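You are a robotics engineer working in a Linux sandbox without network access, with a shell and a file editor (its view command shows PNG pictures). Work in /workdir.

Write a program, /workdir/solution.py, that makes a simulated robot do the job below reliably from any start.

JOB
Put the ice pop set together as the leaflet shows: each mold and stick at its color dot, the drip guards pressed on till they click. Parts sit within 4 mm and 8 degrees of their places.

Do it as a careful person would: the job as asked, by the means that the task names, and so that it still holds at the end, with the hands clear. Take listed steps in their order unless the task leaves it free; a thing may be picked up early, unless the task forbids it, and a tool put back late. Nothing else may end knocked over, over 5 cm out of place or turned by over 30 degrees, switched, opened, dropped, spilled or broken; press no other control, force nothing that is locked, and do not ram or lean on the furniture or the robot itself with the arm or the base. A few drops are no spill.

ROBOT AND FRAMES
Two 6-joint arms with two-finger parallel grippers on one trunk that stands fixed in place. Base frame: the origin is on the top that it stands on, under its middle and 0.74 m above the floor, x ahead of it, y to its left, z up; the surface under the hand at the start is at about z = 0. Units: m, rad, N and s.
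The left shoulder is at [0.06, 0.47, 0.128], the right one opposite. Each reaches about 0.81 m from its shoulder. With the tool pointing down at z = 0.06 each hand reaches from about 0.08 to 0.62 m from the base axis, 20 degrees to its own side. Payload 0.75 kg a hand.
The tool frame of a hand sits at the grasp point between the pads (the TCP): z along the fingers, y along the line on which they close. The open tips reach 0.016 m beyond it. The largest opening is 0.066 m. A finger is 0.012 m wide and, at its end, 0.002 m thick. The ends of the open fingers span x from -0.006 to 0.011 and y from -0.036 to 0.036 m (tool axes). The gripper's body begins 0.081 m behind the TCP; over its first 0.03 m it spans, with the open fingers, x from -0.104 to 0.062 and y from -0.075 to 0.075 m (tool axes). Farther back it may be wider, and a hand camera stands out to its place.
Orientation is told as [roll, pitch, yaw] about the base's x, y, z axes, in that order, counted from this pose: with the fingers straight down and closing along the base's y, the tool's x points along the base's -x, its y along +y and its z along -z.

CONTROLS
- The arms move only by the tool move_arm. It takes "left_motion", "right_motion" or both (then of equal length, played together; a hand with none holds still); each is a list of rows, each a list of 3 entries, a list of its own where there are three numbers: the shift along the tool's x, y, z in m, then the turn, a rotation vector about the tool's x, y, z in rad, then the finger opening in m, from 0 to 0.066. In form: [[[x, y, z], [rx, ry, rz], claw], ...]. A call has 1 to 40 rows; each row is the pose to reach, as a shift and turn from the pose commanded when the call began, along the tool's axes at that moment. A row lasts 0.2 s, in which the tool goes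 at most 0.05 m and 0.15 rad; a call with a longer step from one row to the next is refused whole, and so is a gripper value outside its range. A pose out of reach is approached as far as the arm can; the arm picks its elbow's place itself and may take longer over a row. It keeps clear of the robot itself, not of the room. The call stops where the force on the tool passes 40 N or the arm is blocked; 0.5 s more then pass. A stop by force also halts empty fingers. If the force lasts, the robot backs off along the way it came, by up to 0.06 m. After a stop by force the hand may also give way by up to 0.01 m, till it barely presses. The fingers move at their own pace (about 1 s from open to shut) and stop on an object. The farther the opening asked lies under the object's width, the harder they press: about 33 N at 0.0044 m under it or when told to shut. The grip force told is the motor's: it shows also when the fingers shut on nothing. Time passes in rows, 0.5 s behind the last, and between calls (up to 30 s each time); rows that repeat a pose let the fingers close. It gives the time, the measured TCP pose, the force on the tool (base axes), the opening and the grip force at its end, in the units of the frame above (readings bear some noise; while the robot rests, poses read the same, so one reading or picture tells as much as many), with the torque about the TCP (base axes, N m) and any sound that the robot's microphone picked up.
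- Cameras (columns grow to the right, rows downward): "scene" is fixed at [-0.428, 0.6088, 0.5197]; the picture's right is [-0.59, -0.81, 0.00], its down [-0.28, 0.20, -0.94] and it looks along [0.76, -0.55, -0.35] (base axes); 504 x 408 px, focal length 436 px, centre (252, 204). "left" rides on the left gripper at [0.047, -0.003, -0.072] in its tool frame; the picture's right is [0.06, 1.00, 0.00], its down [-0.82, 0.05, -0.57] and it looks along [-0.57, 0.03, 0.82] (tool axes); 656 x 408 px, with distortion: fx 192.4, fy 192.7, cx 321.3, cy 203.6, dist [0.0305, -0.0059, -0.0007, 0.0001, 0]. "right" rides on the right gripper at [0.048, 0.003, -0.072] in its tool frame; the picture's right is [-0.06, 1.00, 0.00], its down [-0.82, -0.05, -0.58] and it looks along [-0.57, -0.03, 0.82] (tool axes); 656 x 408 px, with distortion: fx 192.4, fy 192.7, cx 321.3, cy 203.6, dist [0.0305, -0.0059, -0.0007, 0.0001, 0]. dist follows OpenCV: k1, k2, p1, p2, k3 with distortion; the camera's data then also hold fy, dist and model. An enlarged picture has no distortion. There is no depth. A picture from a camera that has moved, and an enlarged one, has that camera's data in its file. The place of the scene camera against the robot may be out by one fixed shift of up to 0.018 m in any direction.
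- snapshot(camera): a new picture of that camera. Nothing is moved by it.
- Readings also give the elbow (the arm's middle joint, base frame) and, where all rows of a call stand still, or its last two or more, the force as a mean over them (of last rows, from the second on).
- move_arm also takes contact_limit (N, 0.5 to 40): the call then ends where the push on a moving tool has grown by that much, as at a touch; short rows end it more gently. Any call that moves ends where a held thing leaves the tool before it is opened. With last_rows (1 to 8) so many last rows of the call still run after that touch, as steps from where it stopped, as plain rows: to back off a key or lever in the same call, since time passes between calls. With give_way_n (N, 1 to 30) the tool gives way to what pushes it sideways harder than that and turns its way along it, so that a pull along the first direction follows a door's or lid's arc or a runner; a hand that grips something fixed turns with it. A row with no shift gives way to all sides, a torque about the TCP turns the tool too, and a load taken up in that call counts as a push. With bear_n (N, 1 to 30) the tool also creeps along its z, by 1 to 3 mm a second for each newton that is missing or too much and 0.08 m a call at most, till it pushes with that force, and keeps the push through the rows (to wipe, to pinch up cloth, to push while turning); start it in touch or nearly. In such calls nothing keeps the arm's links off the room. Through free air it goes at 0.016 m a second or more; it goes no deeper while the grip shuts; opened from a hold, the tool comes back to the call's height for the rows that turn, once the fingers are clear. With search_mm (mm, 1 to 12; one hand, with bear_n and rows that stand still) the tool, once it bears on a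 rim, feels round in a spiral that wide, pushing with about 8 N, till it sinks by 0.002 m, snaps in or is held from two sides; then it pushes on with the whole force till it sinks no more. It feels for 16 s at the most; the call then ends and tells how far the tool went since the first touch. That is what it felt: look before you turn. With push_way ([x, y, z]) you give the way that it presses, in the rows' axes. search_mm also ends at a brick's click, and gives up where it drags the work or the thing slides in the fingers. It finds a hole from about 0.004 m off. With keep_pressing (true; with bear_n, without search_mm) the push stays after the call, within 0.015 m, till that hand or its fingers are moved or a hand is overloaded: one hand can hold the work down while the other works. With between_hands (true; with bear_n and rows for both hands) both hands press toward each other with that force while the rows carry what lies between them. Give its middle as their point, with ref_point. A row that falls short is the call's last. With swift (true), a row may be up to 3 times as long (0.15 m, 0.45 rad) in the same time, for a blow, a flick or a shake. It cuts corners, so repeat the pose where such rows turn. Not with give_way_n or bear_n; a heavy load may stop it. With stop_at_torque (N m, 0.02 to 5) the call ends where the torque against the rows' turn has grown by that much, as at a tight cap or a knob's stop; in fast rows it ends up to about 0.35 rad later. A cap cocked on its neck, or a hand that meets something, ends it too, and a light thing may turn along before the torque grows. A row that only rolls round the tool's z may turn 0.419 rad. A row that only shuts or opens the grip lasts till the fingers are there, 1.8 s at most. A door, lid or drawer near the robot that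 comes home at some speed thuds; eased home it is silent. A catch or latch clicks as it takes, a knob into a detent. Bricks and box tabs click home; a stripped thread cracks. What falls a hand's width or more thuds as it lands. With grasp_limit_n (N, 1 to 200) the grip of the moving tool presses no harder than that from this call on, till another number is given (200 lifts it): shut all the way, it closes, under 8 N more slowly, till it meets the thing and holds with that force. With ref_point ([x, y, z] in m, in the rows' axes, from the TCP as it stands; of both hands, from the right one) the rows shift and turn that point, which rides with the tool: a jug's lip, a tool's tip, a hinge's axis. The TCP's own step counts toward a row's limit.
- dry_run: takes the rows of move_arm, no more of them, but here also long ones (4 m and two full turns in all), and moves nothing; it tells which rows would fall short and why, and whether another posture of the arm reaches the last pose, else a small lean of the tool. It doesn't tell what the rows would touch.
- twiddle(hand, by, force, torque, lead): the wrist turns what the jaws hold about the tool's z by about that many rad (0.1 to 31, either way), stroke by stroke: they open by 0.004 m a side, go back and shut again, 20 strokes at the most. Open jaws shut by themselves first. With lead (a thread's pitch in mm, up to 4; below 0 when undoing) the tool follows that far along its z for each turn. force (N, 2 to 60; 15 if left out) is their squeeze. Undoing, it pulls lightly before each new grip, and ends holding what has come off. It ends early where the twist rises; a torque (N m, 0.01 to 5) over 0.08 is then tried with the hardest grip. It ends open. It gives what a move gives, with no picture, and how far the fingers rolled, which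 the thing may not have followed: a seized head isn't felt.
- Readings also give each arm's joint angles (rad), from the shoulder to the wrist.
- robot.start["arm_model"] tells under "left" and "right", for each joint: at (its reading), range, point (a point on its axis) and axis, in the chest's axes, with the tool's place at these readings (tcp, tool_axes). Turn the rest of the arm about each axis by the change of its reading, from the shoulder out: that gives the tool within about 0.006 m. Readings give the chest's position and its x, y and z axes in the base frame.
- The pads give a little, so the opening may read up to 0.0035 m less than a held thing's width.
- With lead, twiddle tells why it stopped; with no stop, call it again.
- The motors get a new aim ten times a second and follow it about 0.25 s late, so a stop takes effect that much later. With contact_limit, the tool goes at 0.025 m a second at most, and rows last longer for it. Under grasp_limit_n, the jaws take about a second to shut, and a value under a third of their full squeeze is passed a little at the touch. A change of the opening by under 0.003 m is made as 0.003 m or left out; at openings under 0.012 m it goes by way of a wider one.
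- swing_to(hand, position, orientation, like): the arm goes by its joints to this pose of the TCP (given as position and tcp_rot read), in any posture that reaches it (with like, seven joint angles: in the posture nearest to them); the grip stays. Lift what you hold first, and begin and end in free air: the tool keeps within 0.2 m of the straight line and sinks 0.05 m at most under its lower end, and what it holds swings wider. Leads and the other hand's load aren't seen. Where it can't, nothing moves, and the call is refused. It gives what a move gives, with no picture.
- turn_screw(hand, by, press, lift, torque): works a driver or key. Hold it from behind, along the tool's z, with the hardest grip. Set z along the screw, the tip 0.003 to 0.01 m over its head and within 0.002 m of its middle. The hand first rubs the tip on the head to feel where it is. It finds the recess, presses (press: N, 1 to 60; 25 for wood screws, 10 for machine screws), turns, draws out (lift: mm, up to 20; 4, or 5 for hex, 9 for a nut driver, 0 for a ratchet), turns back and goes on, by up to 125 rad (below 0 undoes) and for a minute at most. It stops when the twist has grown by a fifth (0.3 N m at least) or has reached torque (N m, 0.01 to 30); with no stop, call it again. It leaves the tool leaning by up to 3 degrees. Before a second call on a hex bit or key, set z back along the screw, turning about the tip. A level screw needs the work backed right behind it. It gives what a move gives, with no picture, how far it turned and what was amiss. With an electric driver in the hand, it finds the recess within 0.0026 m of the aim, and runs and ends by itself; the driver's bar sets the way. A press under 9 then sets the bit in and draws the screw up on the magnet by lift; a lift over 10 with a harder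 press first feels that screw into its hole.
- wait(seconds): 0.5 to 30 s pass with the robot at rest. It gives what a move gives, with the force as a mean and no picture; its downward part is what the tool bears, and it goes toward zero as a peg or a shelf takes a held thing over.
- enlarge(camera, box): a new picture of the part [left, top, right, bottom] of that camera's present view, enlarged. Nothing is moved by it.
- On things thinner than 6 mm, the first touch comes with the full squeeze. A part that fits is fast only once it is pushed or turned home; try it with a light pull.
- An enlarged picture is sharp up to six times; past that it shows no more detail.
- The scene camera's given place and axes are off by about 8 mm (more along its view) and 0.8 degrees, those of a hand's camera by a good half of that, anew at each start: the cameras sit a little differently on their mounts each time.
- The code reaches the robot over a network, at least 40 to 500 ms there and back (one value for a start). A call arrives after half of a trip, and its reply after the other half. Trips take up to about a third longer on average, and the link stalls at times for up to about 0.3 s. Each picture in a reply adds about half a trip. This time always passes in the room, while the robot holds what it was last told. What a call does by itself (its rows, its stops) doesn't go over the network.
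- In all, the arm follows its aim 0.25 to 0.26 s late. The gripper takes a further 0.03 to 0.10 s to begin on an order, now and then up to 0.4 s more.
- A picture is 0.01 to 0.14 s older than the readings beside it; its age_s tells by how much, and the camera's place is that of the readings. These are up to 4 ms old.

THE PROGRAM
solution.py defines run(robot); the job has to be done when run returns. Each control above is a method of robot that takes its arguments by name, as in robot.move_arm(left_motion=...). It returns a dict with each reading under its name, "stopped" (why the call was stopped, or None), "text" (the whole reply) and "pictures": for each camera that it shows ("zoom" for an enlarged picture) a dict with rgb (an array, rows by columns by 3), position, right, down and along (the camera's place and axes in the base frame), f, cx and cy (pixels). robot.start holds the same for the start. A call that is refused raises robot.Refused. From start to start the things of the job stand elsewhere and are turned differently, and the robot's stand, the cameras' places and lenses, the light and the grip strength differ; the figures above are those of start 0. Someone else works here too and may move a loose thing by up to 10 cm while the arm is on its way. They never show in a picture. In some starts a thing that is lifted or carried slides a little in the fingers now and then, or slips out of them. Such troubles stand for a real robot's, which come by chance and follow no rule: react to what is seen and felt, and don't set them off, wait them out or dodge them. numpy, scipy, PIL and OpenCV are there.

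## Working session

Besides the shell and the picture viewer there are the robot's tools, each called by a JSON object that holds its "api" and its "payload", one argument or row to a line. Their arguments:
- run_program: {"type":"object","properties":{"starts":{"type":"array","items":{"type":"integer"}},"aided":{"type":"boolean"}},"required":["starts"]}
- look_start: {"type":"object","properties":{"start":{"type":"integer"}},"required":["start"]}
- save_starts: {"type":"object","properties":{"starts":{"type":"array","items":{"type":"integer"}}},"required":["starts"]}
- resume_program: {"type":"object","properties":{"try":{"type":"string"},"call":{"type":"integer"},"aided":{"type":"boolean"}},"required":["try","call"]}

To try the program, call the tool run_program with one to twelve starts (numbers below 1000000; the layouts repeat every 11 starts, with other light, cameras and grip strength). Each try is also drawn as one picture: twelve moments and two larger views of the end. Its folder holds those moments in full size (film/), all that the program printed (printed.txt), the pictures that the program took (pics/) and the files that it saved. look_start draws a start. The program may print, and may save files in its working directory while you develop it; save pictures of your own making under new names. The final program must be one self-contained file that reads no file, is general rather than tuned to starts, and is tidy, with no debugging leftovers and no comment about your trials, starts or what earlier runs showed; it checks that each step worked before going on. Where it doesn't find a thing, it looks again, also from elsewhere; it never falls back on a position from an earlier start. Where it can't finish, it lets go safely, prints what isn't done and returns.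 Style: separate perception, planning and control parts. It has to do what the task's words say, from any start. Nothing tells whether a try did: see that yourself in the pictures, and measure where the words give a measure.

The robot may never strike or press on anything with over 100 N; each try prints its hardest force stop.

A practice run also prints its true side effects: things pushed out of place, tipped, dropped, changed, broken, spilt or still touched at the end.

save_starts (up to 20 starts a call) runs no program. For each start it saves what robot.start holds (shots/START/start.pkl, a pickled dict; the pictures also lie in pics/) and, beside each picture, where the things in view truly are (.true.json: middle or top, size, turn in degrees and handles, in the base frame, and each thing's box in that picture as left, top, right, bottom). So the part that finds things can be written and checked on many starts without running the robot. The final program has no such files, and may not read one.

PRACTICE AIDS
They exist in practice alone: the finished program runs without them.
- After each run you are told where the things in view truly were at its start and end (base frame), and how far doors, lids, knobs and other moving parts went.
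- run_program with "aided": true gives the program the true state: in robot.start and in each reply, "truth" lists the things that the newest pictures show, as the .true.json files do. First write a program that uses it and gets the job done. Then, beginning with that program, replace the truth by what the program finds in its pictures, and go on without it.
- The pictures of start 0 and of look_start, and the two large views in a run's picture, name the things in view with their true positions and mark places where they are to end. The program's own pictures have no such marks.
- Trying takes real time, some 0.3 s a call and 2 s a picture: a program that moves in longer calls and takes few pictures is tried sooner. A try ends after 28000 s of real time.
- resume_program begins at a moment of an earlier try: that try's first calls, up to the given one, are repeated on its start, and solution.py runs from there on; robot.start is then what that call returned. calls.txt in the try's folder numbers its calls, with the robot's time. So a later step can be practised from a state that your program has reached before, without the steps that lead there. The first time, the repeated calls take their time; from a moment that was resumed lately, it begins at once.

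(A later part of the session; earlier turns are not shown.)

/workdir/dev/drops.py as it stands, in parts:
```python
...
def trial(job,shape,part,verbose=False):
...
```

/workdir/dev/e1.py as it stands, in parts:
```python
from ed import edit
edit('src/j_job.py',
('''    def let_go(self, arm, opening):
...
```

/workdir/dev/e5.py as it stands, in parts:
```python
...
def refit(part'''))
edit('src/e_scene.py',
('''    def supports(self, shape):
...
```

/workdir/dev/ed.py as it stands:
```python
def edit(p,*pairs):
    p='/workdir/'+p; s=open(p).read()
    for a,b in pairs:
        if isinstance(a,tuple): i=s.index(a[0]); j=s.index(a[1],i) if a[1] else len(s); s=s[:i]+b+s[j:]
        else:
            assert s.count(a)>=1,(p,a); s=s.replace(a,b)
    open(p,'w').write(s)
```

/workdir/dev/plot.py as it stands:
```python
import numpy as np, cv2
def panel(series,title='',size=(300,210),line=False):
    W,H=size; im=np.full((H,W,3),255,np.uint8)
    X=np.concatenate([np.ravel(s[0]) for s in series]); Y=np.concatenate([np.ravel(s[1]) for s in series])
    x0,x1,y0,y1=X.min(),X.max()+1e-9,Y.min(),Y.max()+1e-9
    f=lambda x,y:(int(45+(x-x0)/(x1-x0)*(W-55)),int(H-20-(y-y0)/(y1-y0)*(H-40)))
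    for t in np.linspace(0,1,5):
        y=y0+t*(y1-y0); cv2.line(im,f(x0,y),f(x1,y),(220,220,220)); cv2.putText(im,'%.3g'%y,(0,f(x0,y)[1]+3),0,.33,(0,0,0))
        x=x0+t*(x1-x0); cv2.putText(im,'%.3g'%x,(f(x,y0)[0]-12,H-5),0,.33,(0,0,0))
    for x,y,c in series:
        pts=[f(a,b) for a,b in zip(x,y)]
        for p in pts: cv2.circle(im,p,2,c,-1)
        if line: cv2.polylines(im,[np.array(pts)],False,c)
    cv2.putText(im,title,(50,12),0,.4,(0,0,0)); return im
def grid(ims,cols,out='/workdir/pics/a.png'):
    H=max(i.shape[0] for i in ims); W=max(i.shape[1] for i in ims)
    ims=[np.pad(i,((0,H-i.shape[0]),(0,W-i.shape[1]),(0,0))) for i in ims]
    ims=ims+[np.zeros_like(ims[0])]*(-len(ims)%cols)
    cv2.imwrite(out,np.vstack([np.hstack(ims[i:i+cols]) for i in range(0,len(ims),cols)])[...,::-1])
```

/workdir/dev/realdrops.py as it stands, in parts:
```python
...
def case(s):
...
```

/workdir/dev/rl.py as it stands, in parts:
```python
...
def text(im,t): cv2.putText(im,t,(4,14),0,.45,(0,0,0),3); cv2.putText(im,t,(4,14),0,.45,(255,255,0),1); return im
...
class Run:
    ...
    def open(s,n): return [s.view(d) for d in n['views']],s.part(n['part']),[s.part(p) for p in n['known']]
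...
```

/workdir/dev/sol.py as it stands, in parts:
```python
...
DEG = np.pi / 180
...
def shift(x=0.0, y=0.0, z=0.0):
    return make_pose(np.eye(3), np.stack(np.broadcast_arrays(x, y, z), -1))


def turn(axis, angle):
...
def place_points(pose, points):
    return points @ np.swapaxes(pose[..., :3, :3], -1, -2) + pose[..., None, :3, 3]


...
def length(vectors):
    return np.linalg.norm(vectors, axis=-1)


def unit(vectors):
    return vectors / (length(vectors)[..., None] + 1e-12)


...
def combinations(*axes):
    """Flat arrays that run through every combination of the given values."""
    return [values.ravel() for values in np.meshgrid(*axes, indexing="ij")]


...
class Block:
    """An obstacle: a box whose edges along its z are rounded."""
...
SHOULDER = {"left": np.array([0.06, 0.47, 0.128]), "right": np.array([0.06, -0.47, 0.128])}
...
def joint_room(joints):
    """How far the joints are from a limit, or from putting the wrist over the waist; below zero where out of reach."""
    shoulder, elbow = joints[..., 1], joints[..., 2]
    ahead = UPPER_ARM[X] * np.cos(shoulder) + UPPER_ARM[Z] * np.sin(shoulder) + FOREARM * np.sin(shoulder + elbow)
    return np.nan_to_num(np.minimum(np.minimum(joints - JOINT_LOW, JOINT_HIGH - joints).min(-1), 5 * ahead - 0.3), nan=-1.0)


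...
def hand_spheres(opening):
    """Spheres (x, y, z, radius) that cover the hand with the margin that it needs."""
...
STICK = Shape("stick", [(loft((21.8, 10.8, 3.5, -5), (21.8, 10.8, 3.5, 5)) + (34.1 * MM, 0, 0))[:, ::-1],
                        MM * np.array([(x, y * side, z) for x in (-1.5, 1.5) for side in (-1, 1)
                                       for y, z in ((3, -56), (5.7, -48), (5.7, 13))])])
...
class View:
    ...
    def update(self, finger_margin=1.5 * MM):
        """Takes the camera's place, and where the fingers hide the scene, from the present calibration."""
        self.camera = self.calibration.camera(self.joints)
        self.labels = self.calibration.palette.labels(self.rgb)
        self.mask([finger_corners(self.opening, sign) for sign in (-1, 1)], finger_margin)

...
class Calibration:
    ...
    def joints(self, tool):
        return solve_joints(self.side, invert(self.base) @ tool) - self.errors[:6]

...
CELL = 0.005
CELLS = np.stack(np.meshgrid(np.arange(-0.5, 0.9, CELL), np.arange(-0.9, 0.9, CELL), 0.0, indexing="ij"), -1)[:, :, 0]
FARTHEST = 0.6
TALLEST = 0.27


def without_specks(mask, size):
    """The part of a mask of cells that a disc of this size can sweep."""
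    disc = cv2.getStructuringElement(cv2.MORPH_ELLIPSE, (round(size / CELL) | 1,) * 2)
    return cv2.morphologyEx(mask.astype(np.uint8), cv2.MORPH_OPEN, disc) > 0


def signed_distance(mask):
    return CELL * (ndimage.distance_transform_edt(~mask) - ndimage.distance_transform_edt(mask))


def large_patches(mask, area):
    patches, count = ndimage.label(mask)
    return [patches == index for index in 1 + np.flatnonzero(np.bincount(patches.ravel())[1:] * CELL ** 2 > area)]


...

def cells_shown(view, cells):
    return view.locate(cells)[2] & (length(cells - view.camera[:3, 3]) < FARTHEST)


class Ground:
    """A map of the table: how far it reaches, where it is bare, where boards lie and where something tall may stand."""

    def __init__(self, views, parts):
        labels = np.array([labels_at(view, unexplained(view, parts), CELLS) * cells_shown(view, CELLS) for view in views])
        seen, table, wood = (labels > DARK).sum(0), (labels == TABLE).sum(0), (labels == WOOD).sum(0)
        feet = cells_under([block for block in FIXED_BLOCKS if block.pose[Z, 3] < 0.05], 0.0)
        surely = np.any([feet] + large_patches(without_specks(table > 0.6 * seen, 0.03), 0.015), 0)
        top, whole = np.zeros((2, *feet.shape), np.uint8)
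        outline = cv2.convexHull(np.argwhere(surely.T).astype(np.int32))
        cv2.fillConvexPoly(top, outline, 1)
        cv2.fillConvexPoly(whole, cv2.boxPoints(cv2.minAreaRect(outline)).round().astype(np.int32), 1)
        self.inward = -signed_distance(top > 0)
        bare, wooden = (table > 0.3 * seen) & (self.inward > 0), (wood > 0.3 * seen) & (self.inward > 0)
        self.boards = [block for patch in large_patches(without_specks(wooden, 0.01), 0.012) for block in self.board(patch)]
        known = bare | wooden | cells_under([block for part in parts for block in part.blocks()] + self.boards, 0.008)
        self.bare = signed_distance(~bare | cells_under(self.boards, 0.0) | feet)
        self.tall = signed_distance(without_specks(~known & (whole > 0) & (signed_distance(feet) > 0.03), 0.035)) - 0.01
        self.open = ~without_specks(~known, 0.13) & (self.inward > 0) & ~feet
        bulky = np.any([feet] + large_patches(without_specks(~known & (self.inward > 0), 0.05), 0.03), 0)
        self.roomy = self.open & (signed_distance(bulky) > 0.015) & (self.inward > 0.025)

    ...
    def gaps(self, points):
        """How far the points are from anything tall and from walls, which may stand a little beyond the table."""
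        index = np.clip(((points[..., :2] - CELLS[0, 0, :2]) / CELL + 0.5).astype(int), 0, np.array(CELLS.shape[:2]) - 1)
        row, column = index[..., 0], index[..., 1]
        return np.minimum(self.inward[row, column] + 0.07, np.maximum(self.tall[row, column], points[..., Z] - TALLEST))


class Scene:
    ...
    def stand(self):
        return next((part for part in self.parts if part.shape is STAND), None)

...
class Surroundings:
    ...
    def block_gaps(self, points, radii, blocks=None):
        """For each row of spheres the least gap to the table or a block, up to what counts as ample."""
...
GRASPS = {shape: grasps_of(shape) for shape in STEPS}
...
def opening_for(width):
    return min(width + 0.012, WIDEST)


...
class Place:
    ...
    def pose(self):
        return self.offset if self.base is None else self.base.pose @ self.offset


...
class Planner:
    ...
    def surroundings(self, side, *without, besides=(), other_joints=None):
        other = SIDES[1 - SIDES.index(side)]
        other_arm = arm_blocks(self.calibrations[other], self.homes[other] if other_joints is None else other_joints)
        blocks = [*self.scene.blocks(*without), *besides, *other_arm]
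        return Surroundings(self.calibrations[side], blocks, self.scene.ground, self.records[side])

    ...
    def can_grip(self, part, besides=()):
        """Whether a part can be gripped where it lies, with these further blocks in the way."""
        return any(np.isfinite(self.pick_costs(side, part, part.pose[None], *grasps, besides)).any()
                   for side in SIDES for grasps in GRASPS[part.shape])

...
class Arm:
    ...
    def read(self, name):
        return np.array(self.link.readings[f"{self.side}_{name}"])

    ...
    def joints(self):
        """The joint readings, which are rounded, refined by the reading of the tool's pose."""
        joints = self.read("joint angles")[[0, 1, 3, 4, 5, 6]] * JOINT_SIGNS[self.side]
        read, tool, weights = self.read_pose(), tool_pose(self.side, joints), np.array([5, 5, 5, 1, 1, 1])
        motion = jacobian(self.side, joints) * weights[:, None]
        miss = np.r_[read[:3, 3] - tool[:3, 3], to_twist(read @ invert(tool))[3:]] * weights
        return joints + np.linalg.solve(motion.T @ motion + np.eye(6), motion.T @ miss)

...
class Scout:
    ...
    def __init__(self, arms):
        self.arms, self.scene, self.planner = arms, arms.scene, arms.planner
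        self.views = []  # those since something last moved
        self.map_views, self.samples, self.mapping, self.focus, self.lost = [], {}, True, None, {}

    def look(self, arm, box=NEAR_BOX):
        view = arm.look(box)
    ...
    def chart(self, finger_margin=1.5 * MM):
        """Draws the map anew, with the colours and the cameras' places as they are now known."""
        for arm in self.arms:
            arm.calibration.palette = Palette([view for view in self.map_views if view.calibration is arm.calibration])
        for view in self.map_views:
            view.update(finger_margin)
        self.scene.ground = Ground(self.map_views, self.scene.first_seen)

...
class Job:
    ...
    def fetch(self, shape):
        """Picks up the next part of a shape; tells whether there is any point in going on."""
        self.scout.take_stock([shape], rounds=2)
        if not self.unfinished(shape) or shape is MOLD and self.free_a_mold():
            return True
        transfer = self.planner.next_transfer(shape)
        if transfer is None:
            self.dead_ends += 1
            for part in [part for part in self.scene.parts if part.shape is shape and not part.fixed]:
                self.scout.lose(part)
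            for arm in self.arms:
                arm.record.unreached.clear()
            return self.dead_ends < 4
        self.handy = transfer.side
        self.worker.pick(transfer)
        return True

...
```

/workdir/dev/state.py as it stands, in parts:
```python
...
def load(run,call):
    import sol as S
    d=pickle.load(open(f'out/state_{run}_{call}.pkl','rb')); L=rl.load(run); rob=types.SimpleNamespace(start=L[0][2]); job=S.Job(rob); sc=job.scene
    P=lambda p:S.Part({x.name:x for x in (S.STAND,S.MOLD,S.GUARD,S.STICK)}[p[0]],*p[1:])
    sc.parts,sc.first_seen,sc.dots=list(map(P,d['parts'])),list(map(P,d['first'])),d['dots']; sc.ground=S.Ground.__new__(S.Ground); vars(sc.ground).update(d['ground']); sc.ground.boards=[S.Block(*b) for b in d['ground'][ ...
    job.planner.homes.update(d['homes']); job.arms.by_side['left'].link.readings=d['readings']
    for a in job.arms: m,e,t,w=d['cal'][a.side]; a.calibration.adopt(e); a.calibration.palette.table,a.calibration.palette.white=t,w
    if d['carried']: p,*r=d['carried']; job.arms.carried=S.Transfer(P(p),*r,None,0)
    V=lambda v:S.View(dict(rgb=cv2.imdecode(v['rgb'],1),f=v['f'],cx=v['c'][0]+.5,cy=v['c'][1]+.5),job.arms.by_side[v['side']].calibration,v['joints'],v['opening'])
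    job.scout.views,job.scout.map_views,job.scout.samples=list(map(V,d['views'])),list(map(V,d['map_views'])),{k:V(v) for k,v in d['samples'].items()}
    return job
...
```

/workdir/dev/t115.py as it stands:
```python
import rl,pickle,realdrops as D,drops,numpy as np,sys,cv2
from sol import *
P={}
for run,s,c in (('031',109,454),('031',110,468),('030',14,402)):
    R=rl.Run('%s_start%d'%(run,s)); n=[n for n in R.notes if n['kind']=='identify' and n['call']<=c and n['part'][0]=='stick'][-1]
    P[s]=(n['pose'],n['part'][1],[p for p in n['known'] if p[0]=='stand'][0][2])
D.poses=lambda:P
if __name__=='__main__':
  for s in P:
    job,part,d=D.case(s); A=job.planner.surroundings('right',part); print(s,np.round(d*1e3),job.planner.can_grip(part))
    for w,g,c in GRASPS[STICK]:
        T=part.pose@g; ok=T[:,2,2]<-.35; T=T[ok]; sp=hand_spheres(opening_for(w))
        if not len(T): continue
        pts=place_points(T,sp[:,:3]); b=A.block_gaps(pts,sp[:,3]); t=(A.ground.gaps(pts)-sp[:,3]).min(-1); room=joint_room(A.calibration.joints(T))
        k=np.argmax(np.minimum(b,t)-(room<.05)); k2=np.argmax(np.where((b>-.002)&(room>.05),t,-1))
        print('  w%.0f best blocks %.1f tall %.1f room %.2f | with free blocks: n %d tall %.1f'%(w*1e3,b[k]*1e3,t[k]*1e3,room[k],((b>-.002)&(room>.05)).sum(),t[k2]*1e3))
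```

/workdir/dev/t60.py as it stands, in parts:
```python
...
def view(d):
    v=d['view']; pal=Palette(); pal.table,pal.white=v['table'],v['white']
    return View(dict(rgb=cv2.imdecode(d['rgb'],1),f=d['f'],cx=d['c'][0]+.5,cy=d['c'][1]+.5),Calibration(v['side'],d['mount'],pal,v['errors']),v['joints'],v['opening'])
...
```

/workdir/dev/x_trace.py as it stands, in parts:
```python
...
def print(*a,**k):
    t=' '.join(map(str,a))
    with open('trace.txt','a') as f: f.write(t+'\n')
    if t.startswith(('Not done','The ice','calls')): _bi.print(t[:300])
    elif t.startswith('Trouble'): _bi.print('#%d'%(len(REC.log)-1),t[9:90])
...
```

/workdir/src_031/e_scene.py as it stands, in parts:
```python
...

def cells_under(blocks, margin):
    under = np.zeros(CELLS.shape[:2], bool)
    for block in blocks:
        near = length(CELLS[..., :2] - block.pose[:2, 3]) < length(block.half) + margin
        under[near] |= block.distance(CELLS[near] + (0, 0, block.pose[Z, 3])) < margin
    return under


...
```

```bash
cd /workdir && cat src/h_control.py
```

```text
# ---------------------------------------------------------------------------------------------------------------------
# Control
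# ---------------------------------------------------------------------------------------------------------------------


class Trouble(Exception):
    """A step did not work out."""


class NoWay(Trouble):
    """An arm cannot get to a posture."""


class Stopped(Trouble):
    """An arm was held up short of a posture."""


class Play:
    """Learns how far each joint's aim has to lead the joint, against its sag and against its friction.

    A joint's lead is: a local bias + a constant + sag * load + heading * (friction + growth * |load|).
    """

    def __init__(self, side):
        self.side = side
        self.terms = np.zeros((6, 5))
        self.terms[:, 1:] = 1e-3 * np.array([(0, 0, 2.7, 0), (-3, -3.4, 9, 1.4), (-4, 0, 5.5, 0),
                                             (0, -13, 1.5, 0), (0, -2, 2, 0), (0, 0, 3, 0)])
        spread = np.array([[1, 2, 0, 1, 0], [3, 5, 1, 4, 0.6], [2, 5, 1, 3, 0.6],
                           [1, 2, 2, 1, 0], [2, 3, 2, 2, 0], [1, 2, 0, 2, 0]]) * 1e-3
        self.doubt = spread[:, :, None] ** 2 * np.eye(5)
        self.noise = np.array([0.7, 1.5, 1.5, 1, 1.5, 1]) * 1e-3

    def factors(self, joints, heading):
        load = gravity_load(self.side, joints)
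        return np.stack(np.broadcast_arrays(1.0, 1.0, load, heading, heading * np.abs(load)), -1)

    def lead(self, joints, heading):
        return (self.factors(joints, heading) * self.terms).sum(-1)

    def learn(self, joints, heading, miss, travel):
        """Takes in by how much the joints missed their goal at the end of a move."""
        fading = np.exp(-travel / 0.5)
        self.terms[:, 0] *= fading
        self.doubt[:, 0, :] *= fading
        self.doubt[:, :, 0] *= fading
        self.doubt[:, 0, 0] += self.noise ** 2 * (2 * (1 - fading ** 2) + 0.3)
        factors = self.factors(joints, heading)
        for joint in np.flatnonzero(heading):
            link = self.doubt[joint] @ factors[joint]
            expected = factors[joint] @ link + self.noise[joint] ** 2
            gain = link / max(expected, miss[joint] ** 2 / 6)
            self.terms[joint] += gain * miss[joint]
            self.doubt[joint] -= np.outer(gain, link)


class Link:
    """The calls to the robot and its newest readings."""

    def __init__(self, robot):
        self.robot, self.readings = robot, robot.start

    def call(self, name, **arguments):
        reply = getattr(self.robot, name)(**arguments)
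        if "left_position" in reply:
            self.readings = reply
        return reply


class Arm:
    """Moves one arm by its joint angles as they read."""
    STIFFNESS = np.array([300, 400, 300, 80, 90, 50])

    def __init__(self, link, side):
        self.link, self.side, self.play = link, side, Play(side)
        mount = invert(self.read_pose()) @ camera_pose(link.readings["pictures"][side])
        self.calibration = Calibration(side, mount, Palette())
        self.opening, self.aim, self.heading, self.snaps = WIDEST, None, np.zeros(6), 0
        self.record = Record()

    def read(self, name):
        return np.array(self.link.readings[f"{self.side}_{name}"])

    def read_pose(self):
        return make_pose(Rotation.from_euler("xyz", self.read("tcp_rot")).as_matrix(), self.read("position")) @ POINTING_DOWN

    def joints(self):
        """The joint readings, which are rounded, refined by the reading of the tool's pose."""
        joints = self.read("joint angles")[[0, 1, 3, 4, 5, 6]] * JOINT_SIGNS[self.side]
        read, tool, weights = self.read_pose(), tool_pose(self.side, joints), np.array([5, 5, 5, 1, 1, 1])
        motion = jacobian(self.side, joints) * weights[:, None]
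        miss = np.r_[read[:3, 3] - tool[:3, 3], to_twist(read @ invert(tool))[3:]] * weights
        return joints + np.linalg.solve(motion.T @ motion + np.eye(6), motion.T @ miss)

    def tool(self):
        return self.calibration.tool(self.joints())

    def anchor(self):
        """Sets the commanded pose, from which all rows count, to a known one that holds the arm where it is."""
        joints = self.joints()
        self.aim, self.heading = tool_pose(self.side, joints + self.play.lead(joints, 0)), np.zeros(6)
        angles = Rotation.from_matrix((self.aim @ POINTING_DOWN)[:3, :3]).as_euler("xyz")
        try:
            self.link.call("swing_to", hand=self.side, position=self.aim[:3, 3].tolist(), orientation=angles.tolist(),
                           like=self.read("joint angles").tolist())
        except self.link.robot.Refused:
            self.aim = self.read_pose()

    def send(self, aims):
        """Plays a row for each of these joint aims."""
        if self.aim is None:
            self.anchor()
        poses = [self.aim]
        for pose in tool_pose(self.side, aims):
            distance, angle = apart(poses[-1], pose)
            count = 1 + int(max(distance / 0.047, angle / 0.14))
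            poses.extend(blend(poses[-1], pose, np.arange(1, count + 1) / count))
        for first in range(1, len(poses), 40):
            twists = to_twist(invert(self.aim) @ np.array(poses[first:first + 40]))
            rows = [[twist[:3].tolist(), twist[3:].tolist(), self.opening] for twist in twists]
            reply = self.link.call("move_arm", **{f"{self.side}_motion": rows})
            self.aim = self.aim @ from_twist(twists[-1])
            self.snaps += any(sound in str(reply.get("heard")) for sound in ("snap", "click"))
            if reply["stopped"] or "short by" in reply["text"]:
                self.aim = None
                kind = Trouble if "left the tool" in str(reply["stopped"]) else Stopped
                raise kind(f"the {self.side} arm stopped: {reply['stopped'] or 'out of reach'}")

    def follow(self, path, step=0.035, free=True, onward=False):
        """Follows joint angles, about a step a row, to a halt.

        In free air it learns from how it ends. If it is to go onward, the aims stay against the joints' friction.
        """
        start = self.joints()
        path = np.vstack([start, path])
        tools = tool_pose(self.side, path)
        distance, angle = apart(tools[:-1], tools[1:])
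        progress = np.concatenate([[0], np.cumsum(np.maximum(distance / step, angle / min(0.125, 6 * step)) + 1e-9)])
        pace = np.cumsum([0.6] + [1] * int(progress[-1]) + [0.5, 0.15])
        goals = np.stack([np.interp(pace / pace[-1] * progress[-1], progress, angles) for angles in path.T], -1)
        goals, here, headings = np.vstack([goals] + 2 * [goals[-1]]), start, [self.heading]
        for goal in goals:
            moves = np.abs(goal - here) > 4e-4
            headings.append(np.where(moves, np.sign(goal - here), headings[-1]))
            here = np.where(moves, goal, here)
        aims = goals + self.play.lead(goals, np.array(headings[1:]))
        try:
            self.send(aims if onward else np.vstack([aims, goals[-1] + self.play.lead(goals[-1], 0)]))
        except Stopped:
            self.record.barred.append(goals[min(np.argmin(length(goals - self.joints())) + 2, len(goals) - 1)])
            raise
        self.heading = headings[-1] * onward
        if free:
            self.play.learn(goals[-1], headings[-1], goals[-1] - self.joints(), length(goals[-1] - start))

    def glide(self, tool, step=0.008, free=True, onward=True):
        """Takes the tool straight to a pose."""
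        distance, angle = apart(self.tool(), tool)
        path = self.calibration.joints(blend(self.tool(), tool, np.linspace(0, 1, 2 + int(max(distance / 0.005, angle / 0.03)))))
        if joint_room(path).min() < -0.02 or np.abs(np.diff(path, axis=0)).max() > 0.3:
            raise Trouble(f"the {self.side} arm cannot reach that far")
        self.follow(path[1:], step, free, onward)

    def line_up(self, tool, point):
        """Takes the tool down to just over a pose, till a point of its frame is well in line."""
        for gap in (HOVER, 0.01, 0.007, 0.005, 0.0038, 0.0028):
            self.glide(shift(z=gap) @ tool)
            if gap < 0.006 and length((place_points(self.tool(), point[None]) - place_points(tool, point[None]))[0, :2]) < 0.45 * MM:
                break

    def lower(self, tool, depth):
        """Takes the tool down the last stretch to a pose; it must not lag behind."""
        for height in sorted({max(depth - 0.005, 0), max(depth - 0.015, 0), 0}, reverse=True):
            self.glide(shift(z=height) @ tool, step=0.004, free=False)
            if depth and self.tool()[Z, 3] - tool[Z, 3] - height > (0.003 if height else min(depth / 2, 0.006)):
                raise Trouble("the part does not go in")

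    def press(self, most):
        """Presses the fingertips straight down, harder and harder, till something snaps; tells whether it did."""
        joints, snaps = self.joints(), self.snaps
        tips = (tool_pose(self.side, joints) @ TIPS)[:3, 3]
        leverage, aim = jacobian(self.side, joints, tips)[:3].T, joints + self.play.lead(joints, self.heading)
        push = np.zeros(3)
        while self.snaps == snaps and self.read("wrist_force")[Z] < most and push[Z] > -2 * most:
            drift = (tool_pose(self.side, self.joints()) @ TIPS)[:3, 3] - tips
            push -= (*np.clip(500 * drift[:2], -2, 2), np.clip(0.4 * (most - self.read("wrist_force")[Z]), 1.5, 8))
            self.send(np.array([aim + leverage @ push / self.STIFFNESS] * 2))
        return self.snaps > snaps

    def grip(self, opening):
        self.opening = float(opening)
        self.link.call("move_arm", **{f"{self.side}_motion": [[[0, 0, 0], [0, 0, 0], self.opening]]})

    def look(self, box=NEAR_BOX):
        reply = self.link.call("enlarge", camera=self.side, box=list(box))
        return View(reply["pictures"]["zoom"], self.calibration, self.joints(), float(self.read("opening")))


class Arms:
    """Both arms: one is out at a time, while the other waits at its home."""

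    def __init__(self, robot):
        link = Link(robot)
        self.by_side = {side: Arm(link, side) for side in SIDES}
        self.scene, self.carried = Scene(), None
        self.planner = Planner(self.scene, {arm.side: arm.calibration for arm in self}, {arm.side: arm.record for arm in self})

    def __iter__(self):
        return iter(self.by_side.values())

    def other(self, arm):
        return next(other for other in self if other is not arm)

    def holds(self, arm):
        return self.carried is not None and self.carried.side == arm.side

    def move(self, arm, joints, opening=WIDEST):
        """Takes an arm to a posture, clear of everything; empty fingers open as told."""
        if self.holds(arm):
            part = self.carried.part
            load = Part(part.shape, part.colour, invert(self.carried.grasp)).spheres()
            spheres = np.vstack([hand_spheres(self.carried.width), load])
        else:
            spheres, arm.opening = hand_spheres(opening), opening
        around = self.planner.surroundings(arm.side, other_joints=self.other(arm).joints())
        path = around.route(arm.joints(), joints, spheres) if joint_room(joints) > 0 else None
        if path is None:
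            arm.record.unreached.append(joints)
            raise NoWay(f"the {arm.side} arm has no free way")
        arm.follow(path)

    def park(self, arm):
        if np.abs(arm.joints() - self.planner.homes[arm.side]).max() > 0.1:
            self.move(arm, self.planner.homes[arm.side])

    def go(self, arm, joints, opening=WIDEST):
        self.park(self.other(arm))
        self.move(arm, joints, opening)

    def go_to_any(self, arm, postures):
        """Takes an arm to the first of these postures that it can get to; tells whether there was one."""
        for _ in range(4):
            if len(postures):
                try:
                    self.go(arm, postures[0])
                    return True
                except NoWay:
                    postures = postures[np.abs(postures - postures[0])[:, :3].max(1) > 0.4]
        return False
```

```bash
cd /workdir/dev && cat realdrops.py; echo ----; cat t117.py; echo ----; python - <<'E'
import json,glob,collections
c=collections.Counter()
for f in sorted(glob.glob('/workdir/shots/*/pics/*scene*.true.json')):
    d=json.load(open(f))
    things=d if isinstance(d,list) else d.get('things',d)
    names=[t.get('name') if isinstance(t,dict) else t for t in things]
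    c.update(set(names))
print(c)
E
```

```text
"""the real stick drops of run 029 in planner-only states"""
import rl,pickle,os,drops,state,sol as S,numpy as np,copy
from sol import *
CASES=((0,378),(1,468),(2,419),(4,458),(7,427),(8,411),(10,470))
def poses():
    if not os.path.exists('out/realdrops.pkl'):
        D={}
        for s,c in CASES:
            R=rl.Run('029_start%d'%s if s!=1 else '029_start1'); n=R.at(c,'identify')[-1]; D[s]=(n['pose'],n['part'][1],[p for p in n['known'] if p[0]=='stand'][0][2])
        pickle.dump(D,open('out/realdrops.pkl','wb'))
    return pickle.load(open('out/realdrops.pkl','rb'))
def case(s):
    pose,colour,stand=poses()[s]; job=state.load(drops.RUNS[(s-1)%11][0],int(drops.RUNS[(s-1)%11][1])); job.scout.views=job.scout.map_views=[]; sc=job.scene
    slot=list(sc.dots).index(colour)
    for sh in STEPS:
        for k in range(4):
            c=[p for p in sc.parts if p.shape is sh and p.colour==sc.colour(sh,k) and not p.fixed]
            if not c: c=[Part(sh,sc.colour(sh,k),np.eye(4))]; sc.parts+=c
            if sh is STICK and k==slot: part=c[0]; continue
            c[0].pose=sc.seat(sh,k); c[0].slot=k
    d=sc.stand.pose[:3,3]-stand[:3,3]; part.pose=shift(*d)@pose; job.planner.random=np.random.default_rng(0)
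    return job,part,d
if __name__=='__main__':
    for s,_ in CASES:
        job,part,d=case(s); print(s,np.round(d*1e3),np.round(part.pose[:3,3]*1e3),'can grip',job.planner.can_grip(part),drops.trial(job,STICK,part),flush=True)
----
import rl,state,drops,numpy as np,cv2
from sol import *
from plot import grid
ims=[]
for run,c in drops.RUNS[:8]:
    job=state.load(run,int(c)); L=rl.load(run)
    t=[t for r in L if isinstance(r[2],dict) for t in r[2].get('truth') or [] if 'leaflet' in t['name']][0]
    F=shift(*t['centre'][:2])@turn(Z,t['yaw']*DEG)
    if (F[:2,1]@np.array(t['centre'][:2]))<0: F=F@turn(Z,np.pi)
    def panel(d): return place_points(F,np.array([(.21,-.0965,0),(-.21,-.0965,0),(-.21,-.0965+d,.265),(.21,-.0965+d,.265)]))
    sc=lambda v:sum(v.locate(np.linspace(panel(.15)[a],panel(.15)[b],20))[2].mean() for a,b in((1,2),(0,3)))
    v=max(job.scout.map_views,key=sc); im=v.rgb.copy()
    for d,col in ((.09,(255,0,0)),(.134,(0,255,0)),(.193,(0,0,255))):
        P=panel(d)
        for a,b in((0,1),(1,2),(2,3),(3,0)):
            q=place_points(invert(v.camera),np.linspace(P[a],P[b],40))
            for u in v.pixels(q[q[:,2]>.02]): cv2.circle(im,tuple(u.round().astype(int).tolist()),1,col,-1)
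    ims.append(rl.text(cv2.resize(im,None,fx=.75,fy=.75),run))
grid(ims[:6],3,'/workdir/pics/a.png')
----
Counter({'drip guard': 20, 'leaflet': 20, 'ice pop stand': 20, 'ice pop mold': 20, 'stick board': 20, 'ice pop stick': 20, 'mold board': 18})
```

```bash
cd /workdir/dev && export OMP_NUM_THREADS=1 && python - <<'E'
from ed import edit
edit('src/e_scene.py',
("""TALLEST = 0.27
""","""TALLEST = 0.27
LEAFLET_LEAN = 0.55  # how far the leaflet falls back for its height, at the least
"""),
("""def cells_shown(view, cells):""","""def read_map(values, points):
    index = np.clip(((points[..., :2] - CELLS[0, 0, :2]) / CELL + 0.5).astype(int), 0, np.array(CELLS.shape[:2]) - 1)
    return values[index[..., 0], index[..., 1]]


def cells_shown(view, cells):"""),
("""    \"\"\"A map of the table: how far it reaches, where it is bare, where boards lie and where something tall may stand.\"\"\"

    def __init__(self, views, parts):""","""    \"\"\"A map of the table: how far it reaches, where it is bare, where boards lie and where something tall may stand.

    The largest of the tall things is the leaflet, which is taken to lean away from the trunk as told.
    \"\"\"

    def __init__(self, views, parts, lean):"""),
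("""        self.tall = signed_distance(without_specks(~known & (whole > 0) & (signed_distance(feet) > 0.03), 0.035)) - 0.01
""","""        tall = without_specks(~known & (whole > 0) & (signed_distance(feet) > 0.03), 0.035)
        leaflet = max(large_patches(tall, 0.0), key=lambda patch: patch[self.inward > 0].sum(), default=tall)
        self.tall, self.leaflet = [signed_distance(mask | (self.inward < -0.1)) - 0.01 for mask in (tall & ~leaflet, leaflet)]
        self.lean = lean * unit(CELLS[leaflet].sum(0))
"""),
("""        index = np.clip(((points[..., :2] - CELLS[0, 0, :2]) / CELL + 0.5).astype(int), 0, np.array(CELLS.shape[:2]) - 1)
        row, column = index[..., 0], index[..., 1]
        return np.minimum(self.inward[row, column] + 0.07, np.maximum(self.tall[row, column], points[..., Z] - TALLEST))
""","""        leaflet = np.maximum(read_map(self.leaflet, points), read_map(self.leaflet, points - points[..., Z:] * self.lean))
        tall = np.maximum(np.minimum(read_map(self.tall, points), leaflet), points[..., Z] - TALLEST)
        return np.minimum(read_map(self.inward, points) + 0.07, tall)
"""))
edit('src/j_job.py',
("""        self.map_views, self.samples, self.mapping, self.focus, self.lost = [], {}, True, None, {}
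""","""        self.map_views, self.samples, self.mapping, self.focus, self.lost = [], {}, True, None, {}
        self.leaflet_lean = 0.0  # the room over the leaflet's slope is not used unless it is needed
"""),
("""            view.update(finger_margin)
        self.scene.ground = Ground(self.map_views, self.scene.first_seen)""","""            view.update(finger_margin)
        self.scene.ground = Ground(self.map_views, self.scene.first_seen, self.leaflet_lean)"""),
("""            self.scene.ground = Ground(self.map_views, self.scene.first_seen)""","""            self.scene.ground = Ground(self.map_views, self.scene.first_seen, self.leaflet_lean)"""),
("""            self.dead_ends += 1
""","""            self.dead_ends, self.scout.leaflet_lean = self.dead_ends + 1, LEAFLET_LEAN
"""))
E
cd .. && python build.py && cd dev && sed -n 1,12p drops.py && grep -n "Ground\|\.tall" *.py | grep -v "^sol.py" | grep -v "^t[0-9]" | cut -c1-160; grep -n "class View" -A32 ../src/d_perception.py
```

```text
2411 lines
"""drops.py shape N [layout indices]: planner-only recovery of parts dropped at random"""
import sys, state, sol as S, numpy as np, time, copy, pickle
from sol import *
RUNS=[l.split() for l in open('firstplan.txt')]
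SH={'mold':MOLD,'guard':GUARD,'stick':STICK}
WAYS={MOLD:[(Y,87.2),(Y,87.2),(Y,-87.2),(X,87.7),(X,-87.7),(X,180),(X,0)],GUARD:[(X,0),(X,180),(X,180),(X,180),(Y,90),(X,90)],STICK:[(Y,'f'),(Y,'f'),(Y,'f'),(X,'f')]}
def rest_of(shape,way):
    if way[1]!='f': return shape.resting(turn(way[0],way[1]*DEG))
    return shape.resting(turn(way[0],90*DEG))
def setup(job,shape,rng,base):
    sc=job.scene; sc.parts=[copy(p) for p in base]; slot=rng.integers(4)
    for sh in STEPS:
maps.py:31:            g=Ground(vs,[Part(STAND,WHITE,st['pose'])]); safe=(g.tall<0)|(g.inward<-.07); reach=np.minimum(*[length(CELLS[...,:2]-s[:2]) for s in SHO
maps.py:32:            res.append('leaf %.2f high %.2f | beyond %3.0f mm bare beyond %4d | true table: tall %4d'%(safe[leaf&reach].mean(),safe[leaf&reach&(hgt>.
rl.py:58:    g=scene.ground; im=np.zeros(g.bare.shape+(3,),np.uint8); im[g.inward>0]=(120,120,120); im[g.bare>0]=(90,170,130); im[g.tall<0]=(255,80,80); im[(g.t
sol_027.py:1057:class Ground:
sol_027.py:1074:        self.tall = signed_distance(without_specks(~known & (whole > 0) & (signed_distance(feet) > 0.03), 0.035)) - 0.01
sol_027.py:1091:        return np.minimum(self.inward[row, column] + 0.07, np.maximum(self.tall[row, column], points[..., Z] - TALLEST))
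sol_027.py:1872:        self.scene.ground = Ground(self.map_views, self.scene.first_seen)
sol_027.py:2011:            self.scene.ground = Ground(self.map_views, self.scene.first_seen)
sol_prev.py:1035:class Ground:
sol_prev.py:1052:        self.tall = signed_distance(without_specks(~known & (whole > 0) & (signed_distance(feet) > 0.03), 0.035)) - 0.01
sol_prev.py:1069:        return np.minimum(self.inward[row, column] + 0.07, np.maximum(self.tall[row, column], points[..., Z] - TALLEST))
sol_prev.py:1848:        self.scene.ground = Ground(self.map_views, self.scene.first_seen)
sol_prev.py:1985:            self.scene.ground = Ground(self.map_views, self.scene.first_seen)
state.py:14:    sc.parts,sc.first_seen,sc.dots=list(map(P,d['parts'])),list(map(P,d['first'])),d['dots']; sc.ground=S.Ground.__new__(S.Ground); vars(sc.ground).
62:class View:
63-    """An enlarged, hence undistorted, picture of a hand's camera."""
64-
65-    def __init__(self, picture, calibration, joints, opening):
66-        self.rgb, self.calibration, self.joints, self.opening = picture["rgb"], calibration, joints, opening
67-        self.focal, self.centre = picture["f"], np.array([picture["cx"], picture["cy"]]) - 0.5
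68-        self.row_stress = 0.0  # how much more the edges along the picture's rows count
69-        self.update()
70-
71-    def update(self, finger_margin=1.5 * MM):
72-        """Takes the camera's place, and where the fingers hide the scene, from the present calibration."""
73-        self.camera = self.calibration.camera(self.joints)
74-        self.labels = self.calibration.palette.labels(self.rgb)
75-        self.mask([finger_corners(self.opening, sign) for sign in (-1, 1)], finger_margin)
76-
77-    def mask(self, fingers, margin):
78-        self.free = np.ones(self.rgb.shape[:2], np.uint8)
79-        for corners in [box_surface(HAND_BOXES[0], 1.0), *fingers]:
80-            seen = place_points(invert(self.calibration.eye), corners)
81-            seen = (seen[:, None] + margin * np.array([(1, 1, 0), (1, -1, 0), (-1, 1, 0), (-1, -1, 0)])).reshape(-1, 3)
82-            cv2.fillConvexPoly(self.free, cv2.convexHull(self.pixels(seen).round().astype(np.int32)), 0)
83-        self.free[:3], self.free[-3:], self.free[:, :3], self.free[:, -3:] = 0, 0, 0, 0
84-
85-    def between_fingers(self):
86-        """The same view for a held part, of which the fingers hide nothing, and whose slides show across the rows."""
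87-        view = copy(self)
88-        view.row_stress = 1.0
89-        view.mask([], 0.0)
90-        return view
91-
92-    def pixels(self, seen):
93-        """Where points in the camera's frame fall in the picture."""
94-        return self.focal * seen[..., :2] / np.maximum(seen[..., 2:], 0.004) + self.centre
```

```bash
cd /workdir/dev && export OMP_NUM_THREADS=1 && python - <<'E'
s=open('state.py').read()
s=s.replace("sc.ground.boards=[S.Block(*b) for b in d['ground']['boards']]","sc.ground.boards=[S.Block(*b) for b in d['ground']['boards']]; vars(sc.ground).setdefault('leaflet',sc.ground.tall*0+9); vars(sc.ground).setdefault('lean',np.zeros(3))")
open('state.py','w').write(s)
E
cat > t118.py <<'E'
import rl,state,drops,numpy as np,cv2
from sol import *
rng=np.random.default_rng(0)
for run,c in drops.RUNS:
    job=state.load(run,int(c)); L=rl.load(run); old=job.scene.ground
    t=[t for r in L if isinstance(r[2],dict) for t in r[2].get('truth') or [] if 'leaflet' in t['name']][0]
    F=shift(*t['centre'][:2])@turn(Z,t['yaw']*DEG)
    if (F[:2,1]@np.array(t['centre'][:2]))<0: F=F@turn(Z,np.pi)
    u,v=combinations(np.linspace(-.21,.21,43),np.linspace(0,1,28))
    P=place_points(F,np.stack([u,-.0965+.193*v,.265*v],-1)); P=P[length(P[:,:2]-SHOULDER['right'][:2])<.68]
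    g0,g1=[Ground(job.scout.map_views,job.scene.first_seen,l) for l in (0,LEAFLET_LEAN)]
    Q=rng.uniform((-.3,-.8,0),(.8,.8,.35),(200000,3)); a,b=old.gaps(Q),g0.gaps(Q); m=a>-.005
    print(run,'same as old %.4f (max diff %.1f mm)'%((np.abs(a-b)[m]<1e-4).mean(),np.abs(a-b)[m].max()*1e3),'| panel gap max upright %.0f lean %.0f mm; share >0: %.2f %.2f'%(g0.gaps(P).max()*1e3,g1.gaps(P).max()*1e3,(g0.gaps(P)>0).mean(),(g1.gaps(P)>0).mean()),
      'dir err %.0f'%np.degrees(np.arccos(unit(g1.lean)@F[:3,1])),'area %.3f'%((g1.leaflet<-.01).sum()*CELL**2),np.round(t['centre'][:2],2),flush=True)
E
python t118.py
```

```text
027_start34 same as old 1.0000 (max diff 0.0 mm) | panel gap max upright 4 lean 70 mm; share >0: 0.00 0.09 dir err 38 area 1.197 [ 0.58 -0.44]
027_start35 same as old 1.0000 (max diff 0.0 mm) | panel gap max upright 8 lean 82 mm; share >0: 0.00 0.11 dir err 41 area 1.176 [ 0.58 -0.46]
027_start36 same as old 1.0000 (max diff 0.0 mm) | panel gap max upright 0 lean 55 mm; share >0: 0.00 0.06 dir err 31 area 1.212 [ 0.57 -0.41]
027_start37 same as old 1.0000 (max diff 0.0 mm) | panel gap max upright 8 lean 85 mm; share >0: 0.00 0.11 dir err 40 area 1.191 [ 0.57 -0.46]
027_start38 same as old 1.0000 (max diff 0.0 mm) | panel gap max upright 8 lean 54 mm; share >0: 0.00 0.10 dir err 32 area 1.208 [ 0.55 -0.42]
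027_start39 same as old 1.0000 (max diff 0.0 mm) | panel gap max upright 0 lean 86 mm; share >0: 0.00 0.12 dir err 58 area 1.315 [ 0.55 -0.1 ]
027_start40 same as old 1.0000 (max diff 0.0 mm) | panel gap max upright 6 lean 55 mm; share >0: 0.01 0.08 dir err 35 area 1.193 [ 0.57 -0.4 ]
027_start41 same as old 1.0000 (max diff 0.0 mm) | panel gap max upright 11 lean 75 mm; share >0: 0.00 0.10 dir err 36 area 1.211 [ 0.55 -0.44]
027_start42 same as old 1.0000 (max diff 0.0 mm) | panel gap max upright 15 lean 80 mm; share >0: 0.01 0.12 dir err 35 area 1.211 [ 0.55 -0.43]
027_start43 same as old 1.0000 (max diff 0.0 mm) | panel gap max upright 8 lean 98 mm; share >0: 0.01 0.12 dir err 41 area 1.248 [ 0.54 -0.4 ]
027_start44 same as old 1.0000 (max diff 0.0 mm) | panel gap max upright 4 lean 83 mm; share >0: 0.00 0.11 dir err 37 area 1.184 [ 0.55 -0.4 ]
```

```bash
cd /workdir/dev && export OMP_NUM_THREADS=1 && cat > t119.py <<'E'
import rl,state,drops,numpy as np,cv2
from sol import *
from plot import grid
ims=[]
for run,c in drops.RUNS:
    job=state.load(run,int(c)); L=rl.load(run)
    t=[t for r in L if isinstance(r[2],dict) for t in r[2].get('truth') or [] if 'leaflet' in t['name']][0]
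    F=shift(*t['centre'][:2])@turn(Z,t['yaw']*DEG)
    g=Ground(job.scout.map_views,job.scene.first_seen,0.)
    im=np.zeros(g.bare.shape+(3,),np.uint8); im[g.inward>0]=(120,120,120); im[g.bare>0]=(90,170,130); im[(g.tall<-.01)&(g.inward>-.1)]=(255,80,80); im[(g.leaflet<-.01)&(g.inward>-.1)]=(255,255,80); im[(g.leaflet<-.01)&(g.inward>0)]=(255,160,0)
    q=((place_points(F,np.array([(.21,-.0965,0),(-.21,-.0965,0),(-.21,.0965,0),(.21,.0965,0)]))[:,:2]-CELLS[0,0,:2])/CELL).round().astype(np.int32)[:,::-1]
    cv2.polylines(im,[np.ascontiguousarray(q)],True,(0,0,255),1)
    ims.append(rl.text(np.ascontiguousarray(im[::-1,::-1]),run))
grid(ims,4,'/workdir/pics/a.png')
E
python t119.py
```

```text
(no output)
```

View /workdir/pics/a.png

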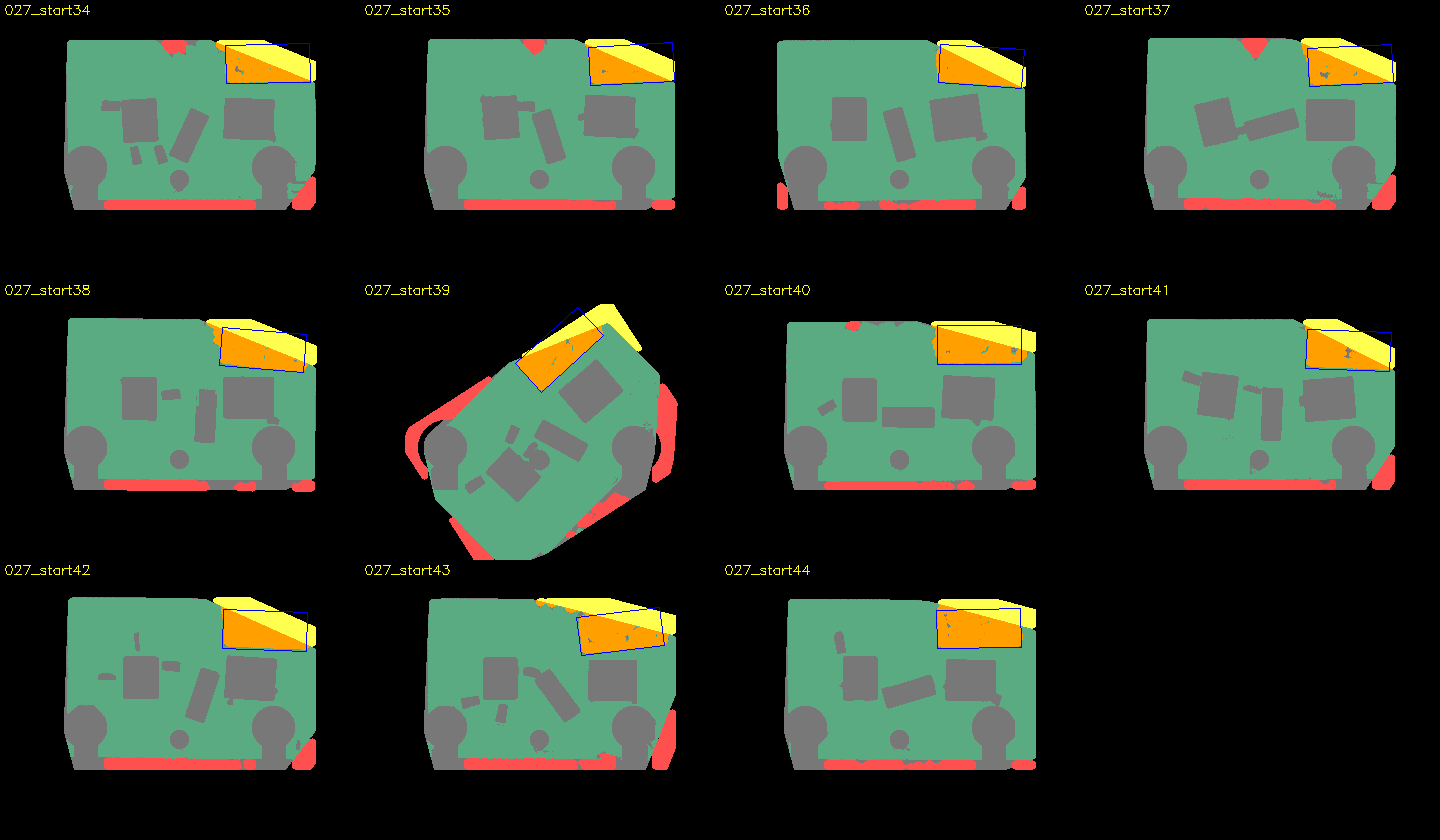

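```bash
cd /workdir/dev && export OMP_NUM_THREADS=1 && python - <<'E'
from ed import edit
edit('src/e_scene.py',
("""def cells_under(blocks, margin):""","""def front_to_back(patch):
    \"\"\"The direction into a patch of cells from the longest of its straight sides that face the trunk.\"\"\"
    cells, ways = CELLS[patch], turn(Z, np.arange(0, 360, 2) * DEG)[:, :3, X]
    depths = cells @ ways.T
    nearest = depths.min(0, initial=np.inf)
    return ways[np.argmax((depths < nearest + 0.02).sum(0) * (nearest > 0))]


def cells_under(blocks, margin):"""),
("""which is taken to lean away from the trunk as told.""","""which is taken to lean back as far as told."""),
("""lean * unit(CELLS[leaflet].sum(0))""","""lean * front_to_back(leaflet)"""),
("""        leaflet = max(large_patches(tall, 0.0), key=lambda patch: patch[self.inward > 0].sum(), default=tall)
""","""        leaflet = max(large_patches(tall, 0.0), key=lambda patch: patch[self.inward > 0].sum(), default=tall)
        leaflet = ndimage.binary_fill_holes(leaflet)
"""))
E
cd .. && python build.py && cd dev && python t118.py
```

```text
2420 lines
027_start34 same as old 0.9999 (max diff 70.3 mm) | panel gap max upright 4 lean 4 mm; share >0: 0.00 0.00 dir err 1 area 1.197 [ 0.58 -0.44]
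027_start35 same as old 1.0000 (max diff 22.4 mm) | panel gap max upright 8 lean 8 mm; share >0: 0.00 0.01 dir err 1 area 1.176 [ 0.58 -0.46]
027_start36 same as old 1.0000 (max diff 0.0 mm) | panel gap max upright 0 lean 0 mm; share >0: 0.00 0.00 dir err 0 area 1.212 [ 0.57 -0.41]
027_start37 same as old 0.9998 (max diff 67.1 mm) | panel gap max upright 8 lean 8 mm; share >0: 0.00 0.01 dir err 1 area 1.193 [ 0.57 -0.46]
027_start38 same as old 1.0000 (max diff 0.0 mm) | panel gap max upright 8 lean 8 mm; share >0: 0.00 0.01 dir err 1 area 1.209 [ 0.55 -0.42]
027_start39 same as old 1.0000 (max diff 79.5 mm) | panel gap max upright 0 lean 103 mm; share >0: 0.00 0.14 dir err 90 area 1.316 [ 0.55 -0.1 ]
027_start40 same as old 0.9997 (max diff 75.2 mm) | panel gap max upright 6 lean 6 mm; share >0: 0.00 0.01 dir err 2 area 1.195 [ 0.57 -0.4 ]
027_start41 same as old 0.9997 (max diff 102.1 mm) | panel gap max upright 11 lean 11 mm; share >0: 0.00 0.01 dir err 0 area 1.212 [ 0.55 -0.44]
027_start42 same as old 1.0000 (max diff 0.0 mm) | panel gap max upright 15 lean 15 mm; share >0: 0.01 0.02 dir err 0 area 1.211 [ 0.55 -0.43]
027_start43 same as old 0.9999 (max diff 72.1 mm) | panel gap max upright 8 lean 8 mm; share >0: 0.01 0.02 dir err 1 area 1.249 [ 0.54 -0.4 ]
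027_start44 same as old 1.0000 (max diff 0.0 mm) | panel gap max upright 4 lean 8 mm; share >0: 0.00 0.01 dir err 1 area 1.185 [ 0.55 -0.4 ]
```

```bash
cd /workdir/dev && export OMP_NUM_THREADS=1 && python - <<'E'
from ed import edit
edit('src/e_scene.py',
("""lean * front_to_back(leaflet)""","""lean * front_to_back(leaflet & (self.inward > 0))"""))
E
cd .. && python build.py && cd dev && python t118.py && cat > t120.py <<'E'
import t115,realdrops as D,drops,state,numpy as np
from sol import *
old=state.load
def load(run,call):
    job=old(run,call); job.scene.ground=Ground(job.scout.map_views,job.scene.first_seen,LEAFLET_LEAN); return job
state.load=load
for s in t115.P:
    job,part,d=D.case(s); A=job.planner.surroundings('right',part); print(s,np.round(d*1e3),np.round(part.pose[:3,3]*1e3),job.planner.can_grip(part),drops.trial(job,STICK,part),flush=True)
    job,part,d=D.case(s); A=job.planner.surroundings('right',part)
    for w,g,c in GRASPS[STICK]:
        T=part.pose@g; ok=T[:,2,2]<-.35; T=T[ok]; sp=hand_spheres(opening_for(w))
        if not len(T): continue
        pts=place_points(T,sp[:,:3]); b=A.block_gaps(pts,sp[:,3]); t=(A.ground.gaps(pts)-sp[:,3]).min(-1); room=joint_room(A.calibration.joints(T))
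        k=np.argmax(np.minimum(b,t)-(room<.05)); k2=np.argmax(np.where((b>-.002)&(room>.05),t,-1))
        print('  w%.0f best blocks %.1f tall %.1f room %.2f | with free blocks: n %d tall %.1f'%(w*1e3,b[k]*1e3,t[k]*1e3,room[k],((b>-.002)&(room>.05)).sum(),t[k2]*1e3))
E
python t120.py
```

```text
2420 lines
027_start34 same as old 0.9999 (max diff 70.3 mm) | panel gap max upright 4 lean 4 mm; share >0: 0.00 0.00 dir err 1 area 1.197 [ 0.58 -0.44]
027_start35 same as old 1.0000 (max diff 22.4 mm) | panel gap max upright 8 lean 8 mm; share >0: 0.00 0.01 dir err 1 area 1.176 [ 0.58 -0.46]
027_start36 same as old 1.0000 (max diff 0.0 mm) | panel gap max upright 0 lean 0 mm; share >0: 0.00 0.00 dir err 0 area 1.212 [ 0.57 -0.41]
027_start37 same as old 0.9998 (max diff 67.1 mm) | panel gap max upright 8 lean 8 mm; share >0: 0.00 0.01 dir err 1 area 1.193 [ 0.57 -0.46]
027_start38 same as old 1.0000 (max diff 0.0 mm) | panel gap max upright 8 lean 8 mm; share >0: 0.00 0.01 dir err 1 area 1.209 [ 0.55 -0.42]
027_start39 same as old 1.0000 (max diff 79.5 mm) | panel gap max upright 0 lean 0 mm; share >0: 0.00 0.00 dir err 0 area 1.316 [ 0.55 -0.1 ]
027_start40 same as old 0.9997 (max diff 75.2 mm) | panel gap max upright 6 lean 6 mm; share >0: 0.00 0.01 dir err 2 area 1.195 [ 0.57 -0.4 ]
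027_start41 same as old 0.9997 (max diff 102.1 mm) | panel gap max upright 11 lean 11 mm; share >0: 0.00 0.01 dir err 0 area 1.212 [ 0.55 -0.44]
027_start42 same as old 1.0000 (max diff 0.0 mm) | panel gap max upright 15 lean 15 mm; share >0: 0.01 0.02 dir err 0 area 1.211 [ 0.55 -0.43]
027_start43 same as old 0.9999 (max diff 72.1 mm) | panel gap max upright 8 lean 8 mm; share >0: 0.01 0.02 dir err 1 area 1.249 [ 0.54 -0.4 ]
027_start44 same as old 1.0000 (max diff 0.0 mm) | panel gap max upright 4 lean 8 mm; share >0: 0.00 0.01 dir err 1 area 1.185 [ 0.55 -0.4 ]
109 [-2. -2.  0.] [ 407. -411.    6.] True (True, ['-x 13 (39s)', 'seat 5 (6s)'])
  w22 best blocks -2.9 tall 3.0 room 0.60 | with free blocks: n 0 tall -37.6
  w11 best blocks -6.6 tall 3.0 room 0.58 | with free blocks: n 0 tall -12.0
  w44 best blocks -0.5 tall 28.0 room 0.17 | with free blocks: n 16 tall 28.0
110 [-0. -1.  0.] [ 388. -244.   10.] True (True, ['-x 9 (38s)', 'seat 7 (41s)'])
  w22 best blocks 6.0 tall 8.5 room 0.21 | with free blocks: n 42 tall 38.0
  w11 best blocks -2.5 tall -2.0 room 0.44 | with free blocks: n 0 tall 58.0
  w44 best blocks 1.8 tall 18.0 room 0.68 | with free blocks: n 32 tall 42.7
14 [-1.  2.  0.] [ 397. -345.   20.] True (True, ['+y 10 (40s)', 'seat 3 (1s)'])
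  w10 best blocks -1.4 tall 48.0 room 0.58 | with free blocks: n 2 tall 48.0
  w3 best blocks 0.5 tall 18.0 room 0.81 | with free blocks: n 6 tall 33.0
  w44 best blocks -3.8 tall -117.0 room 0.19 | with free blocks: n 0 tall -92.2
```

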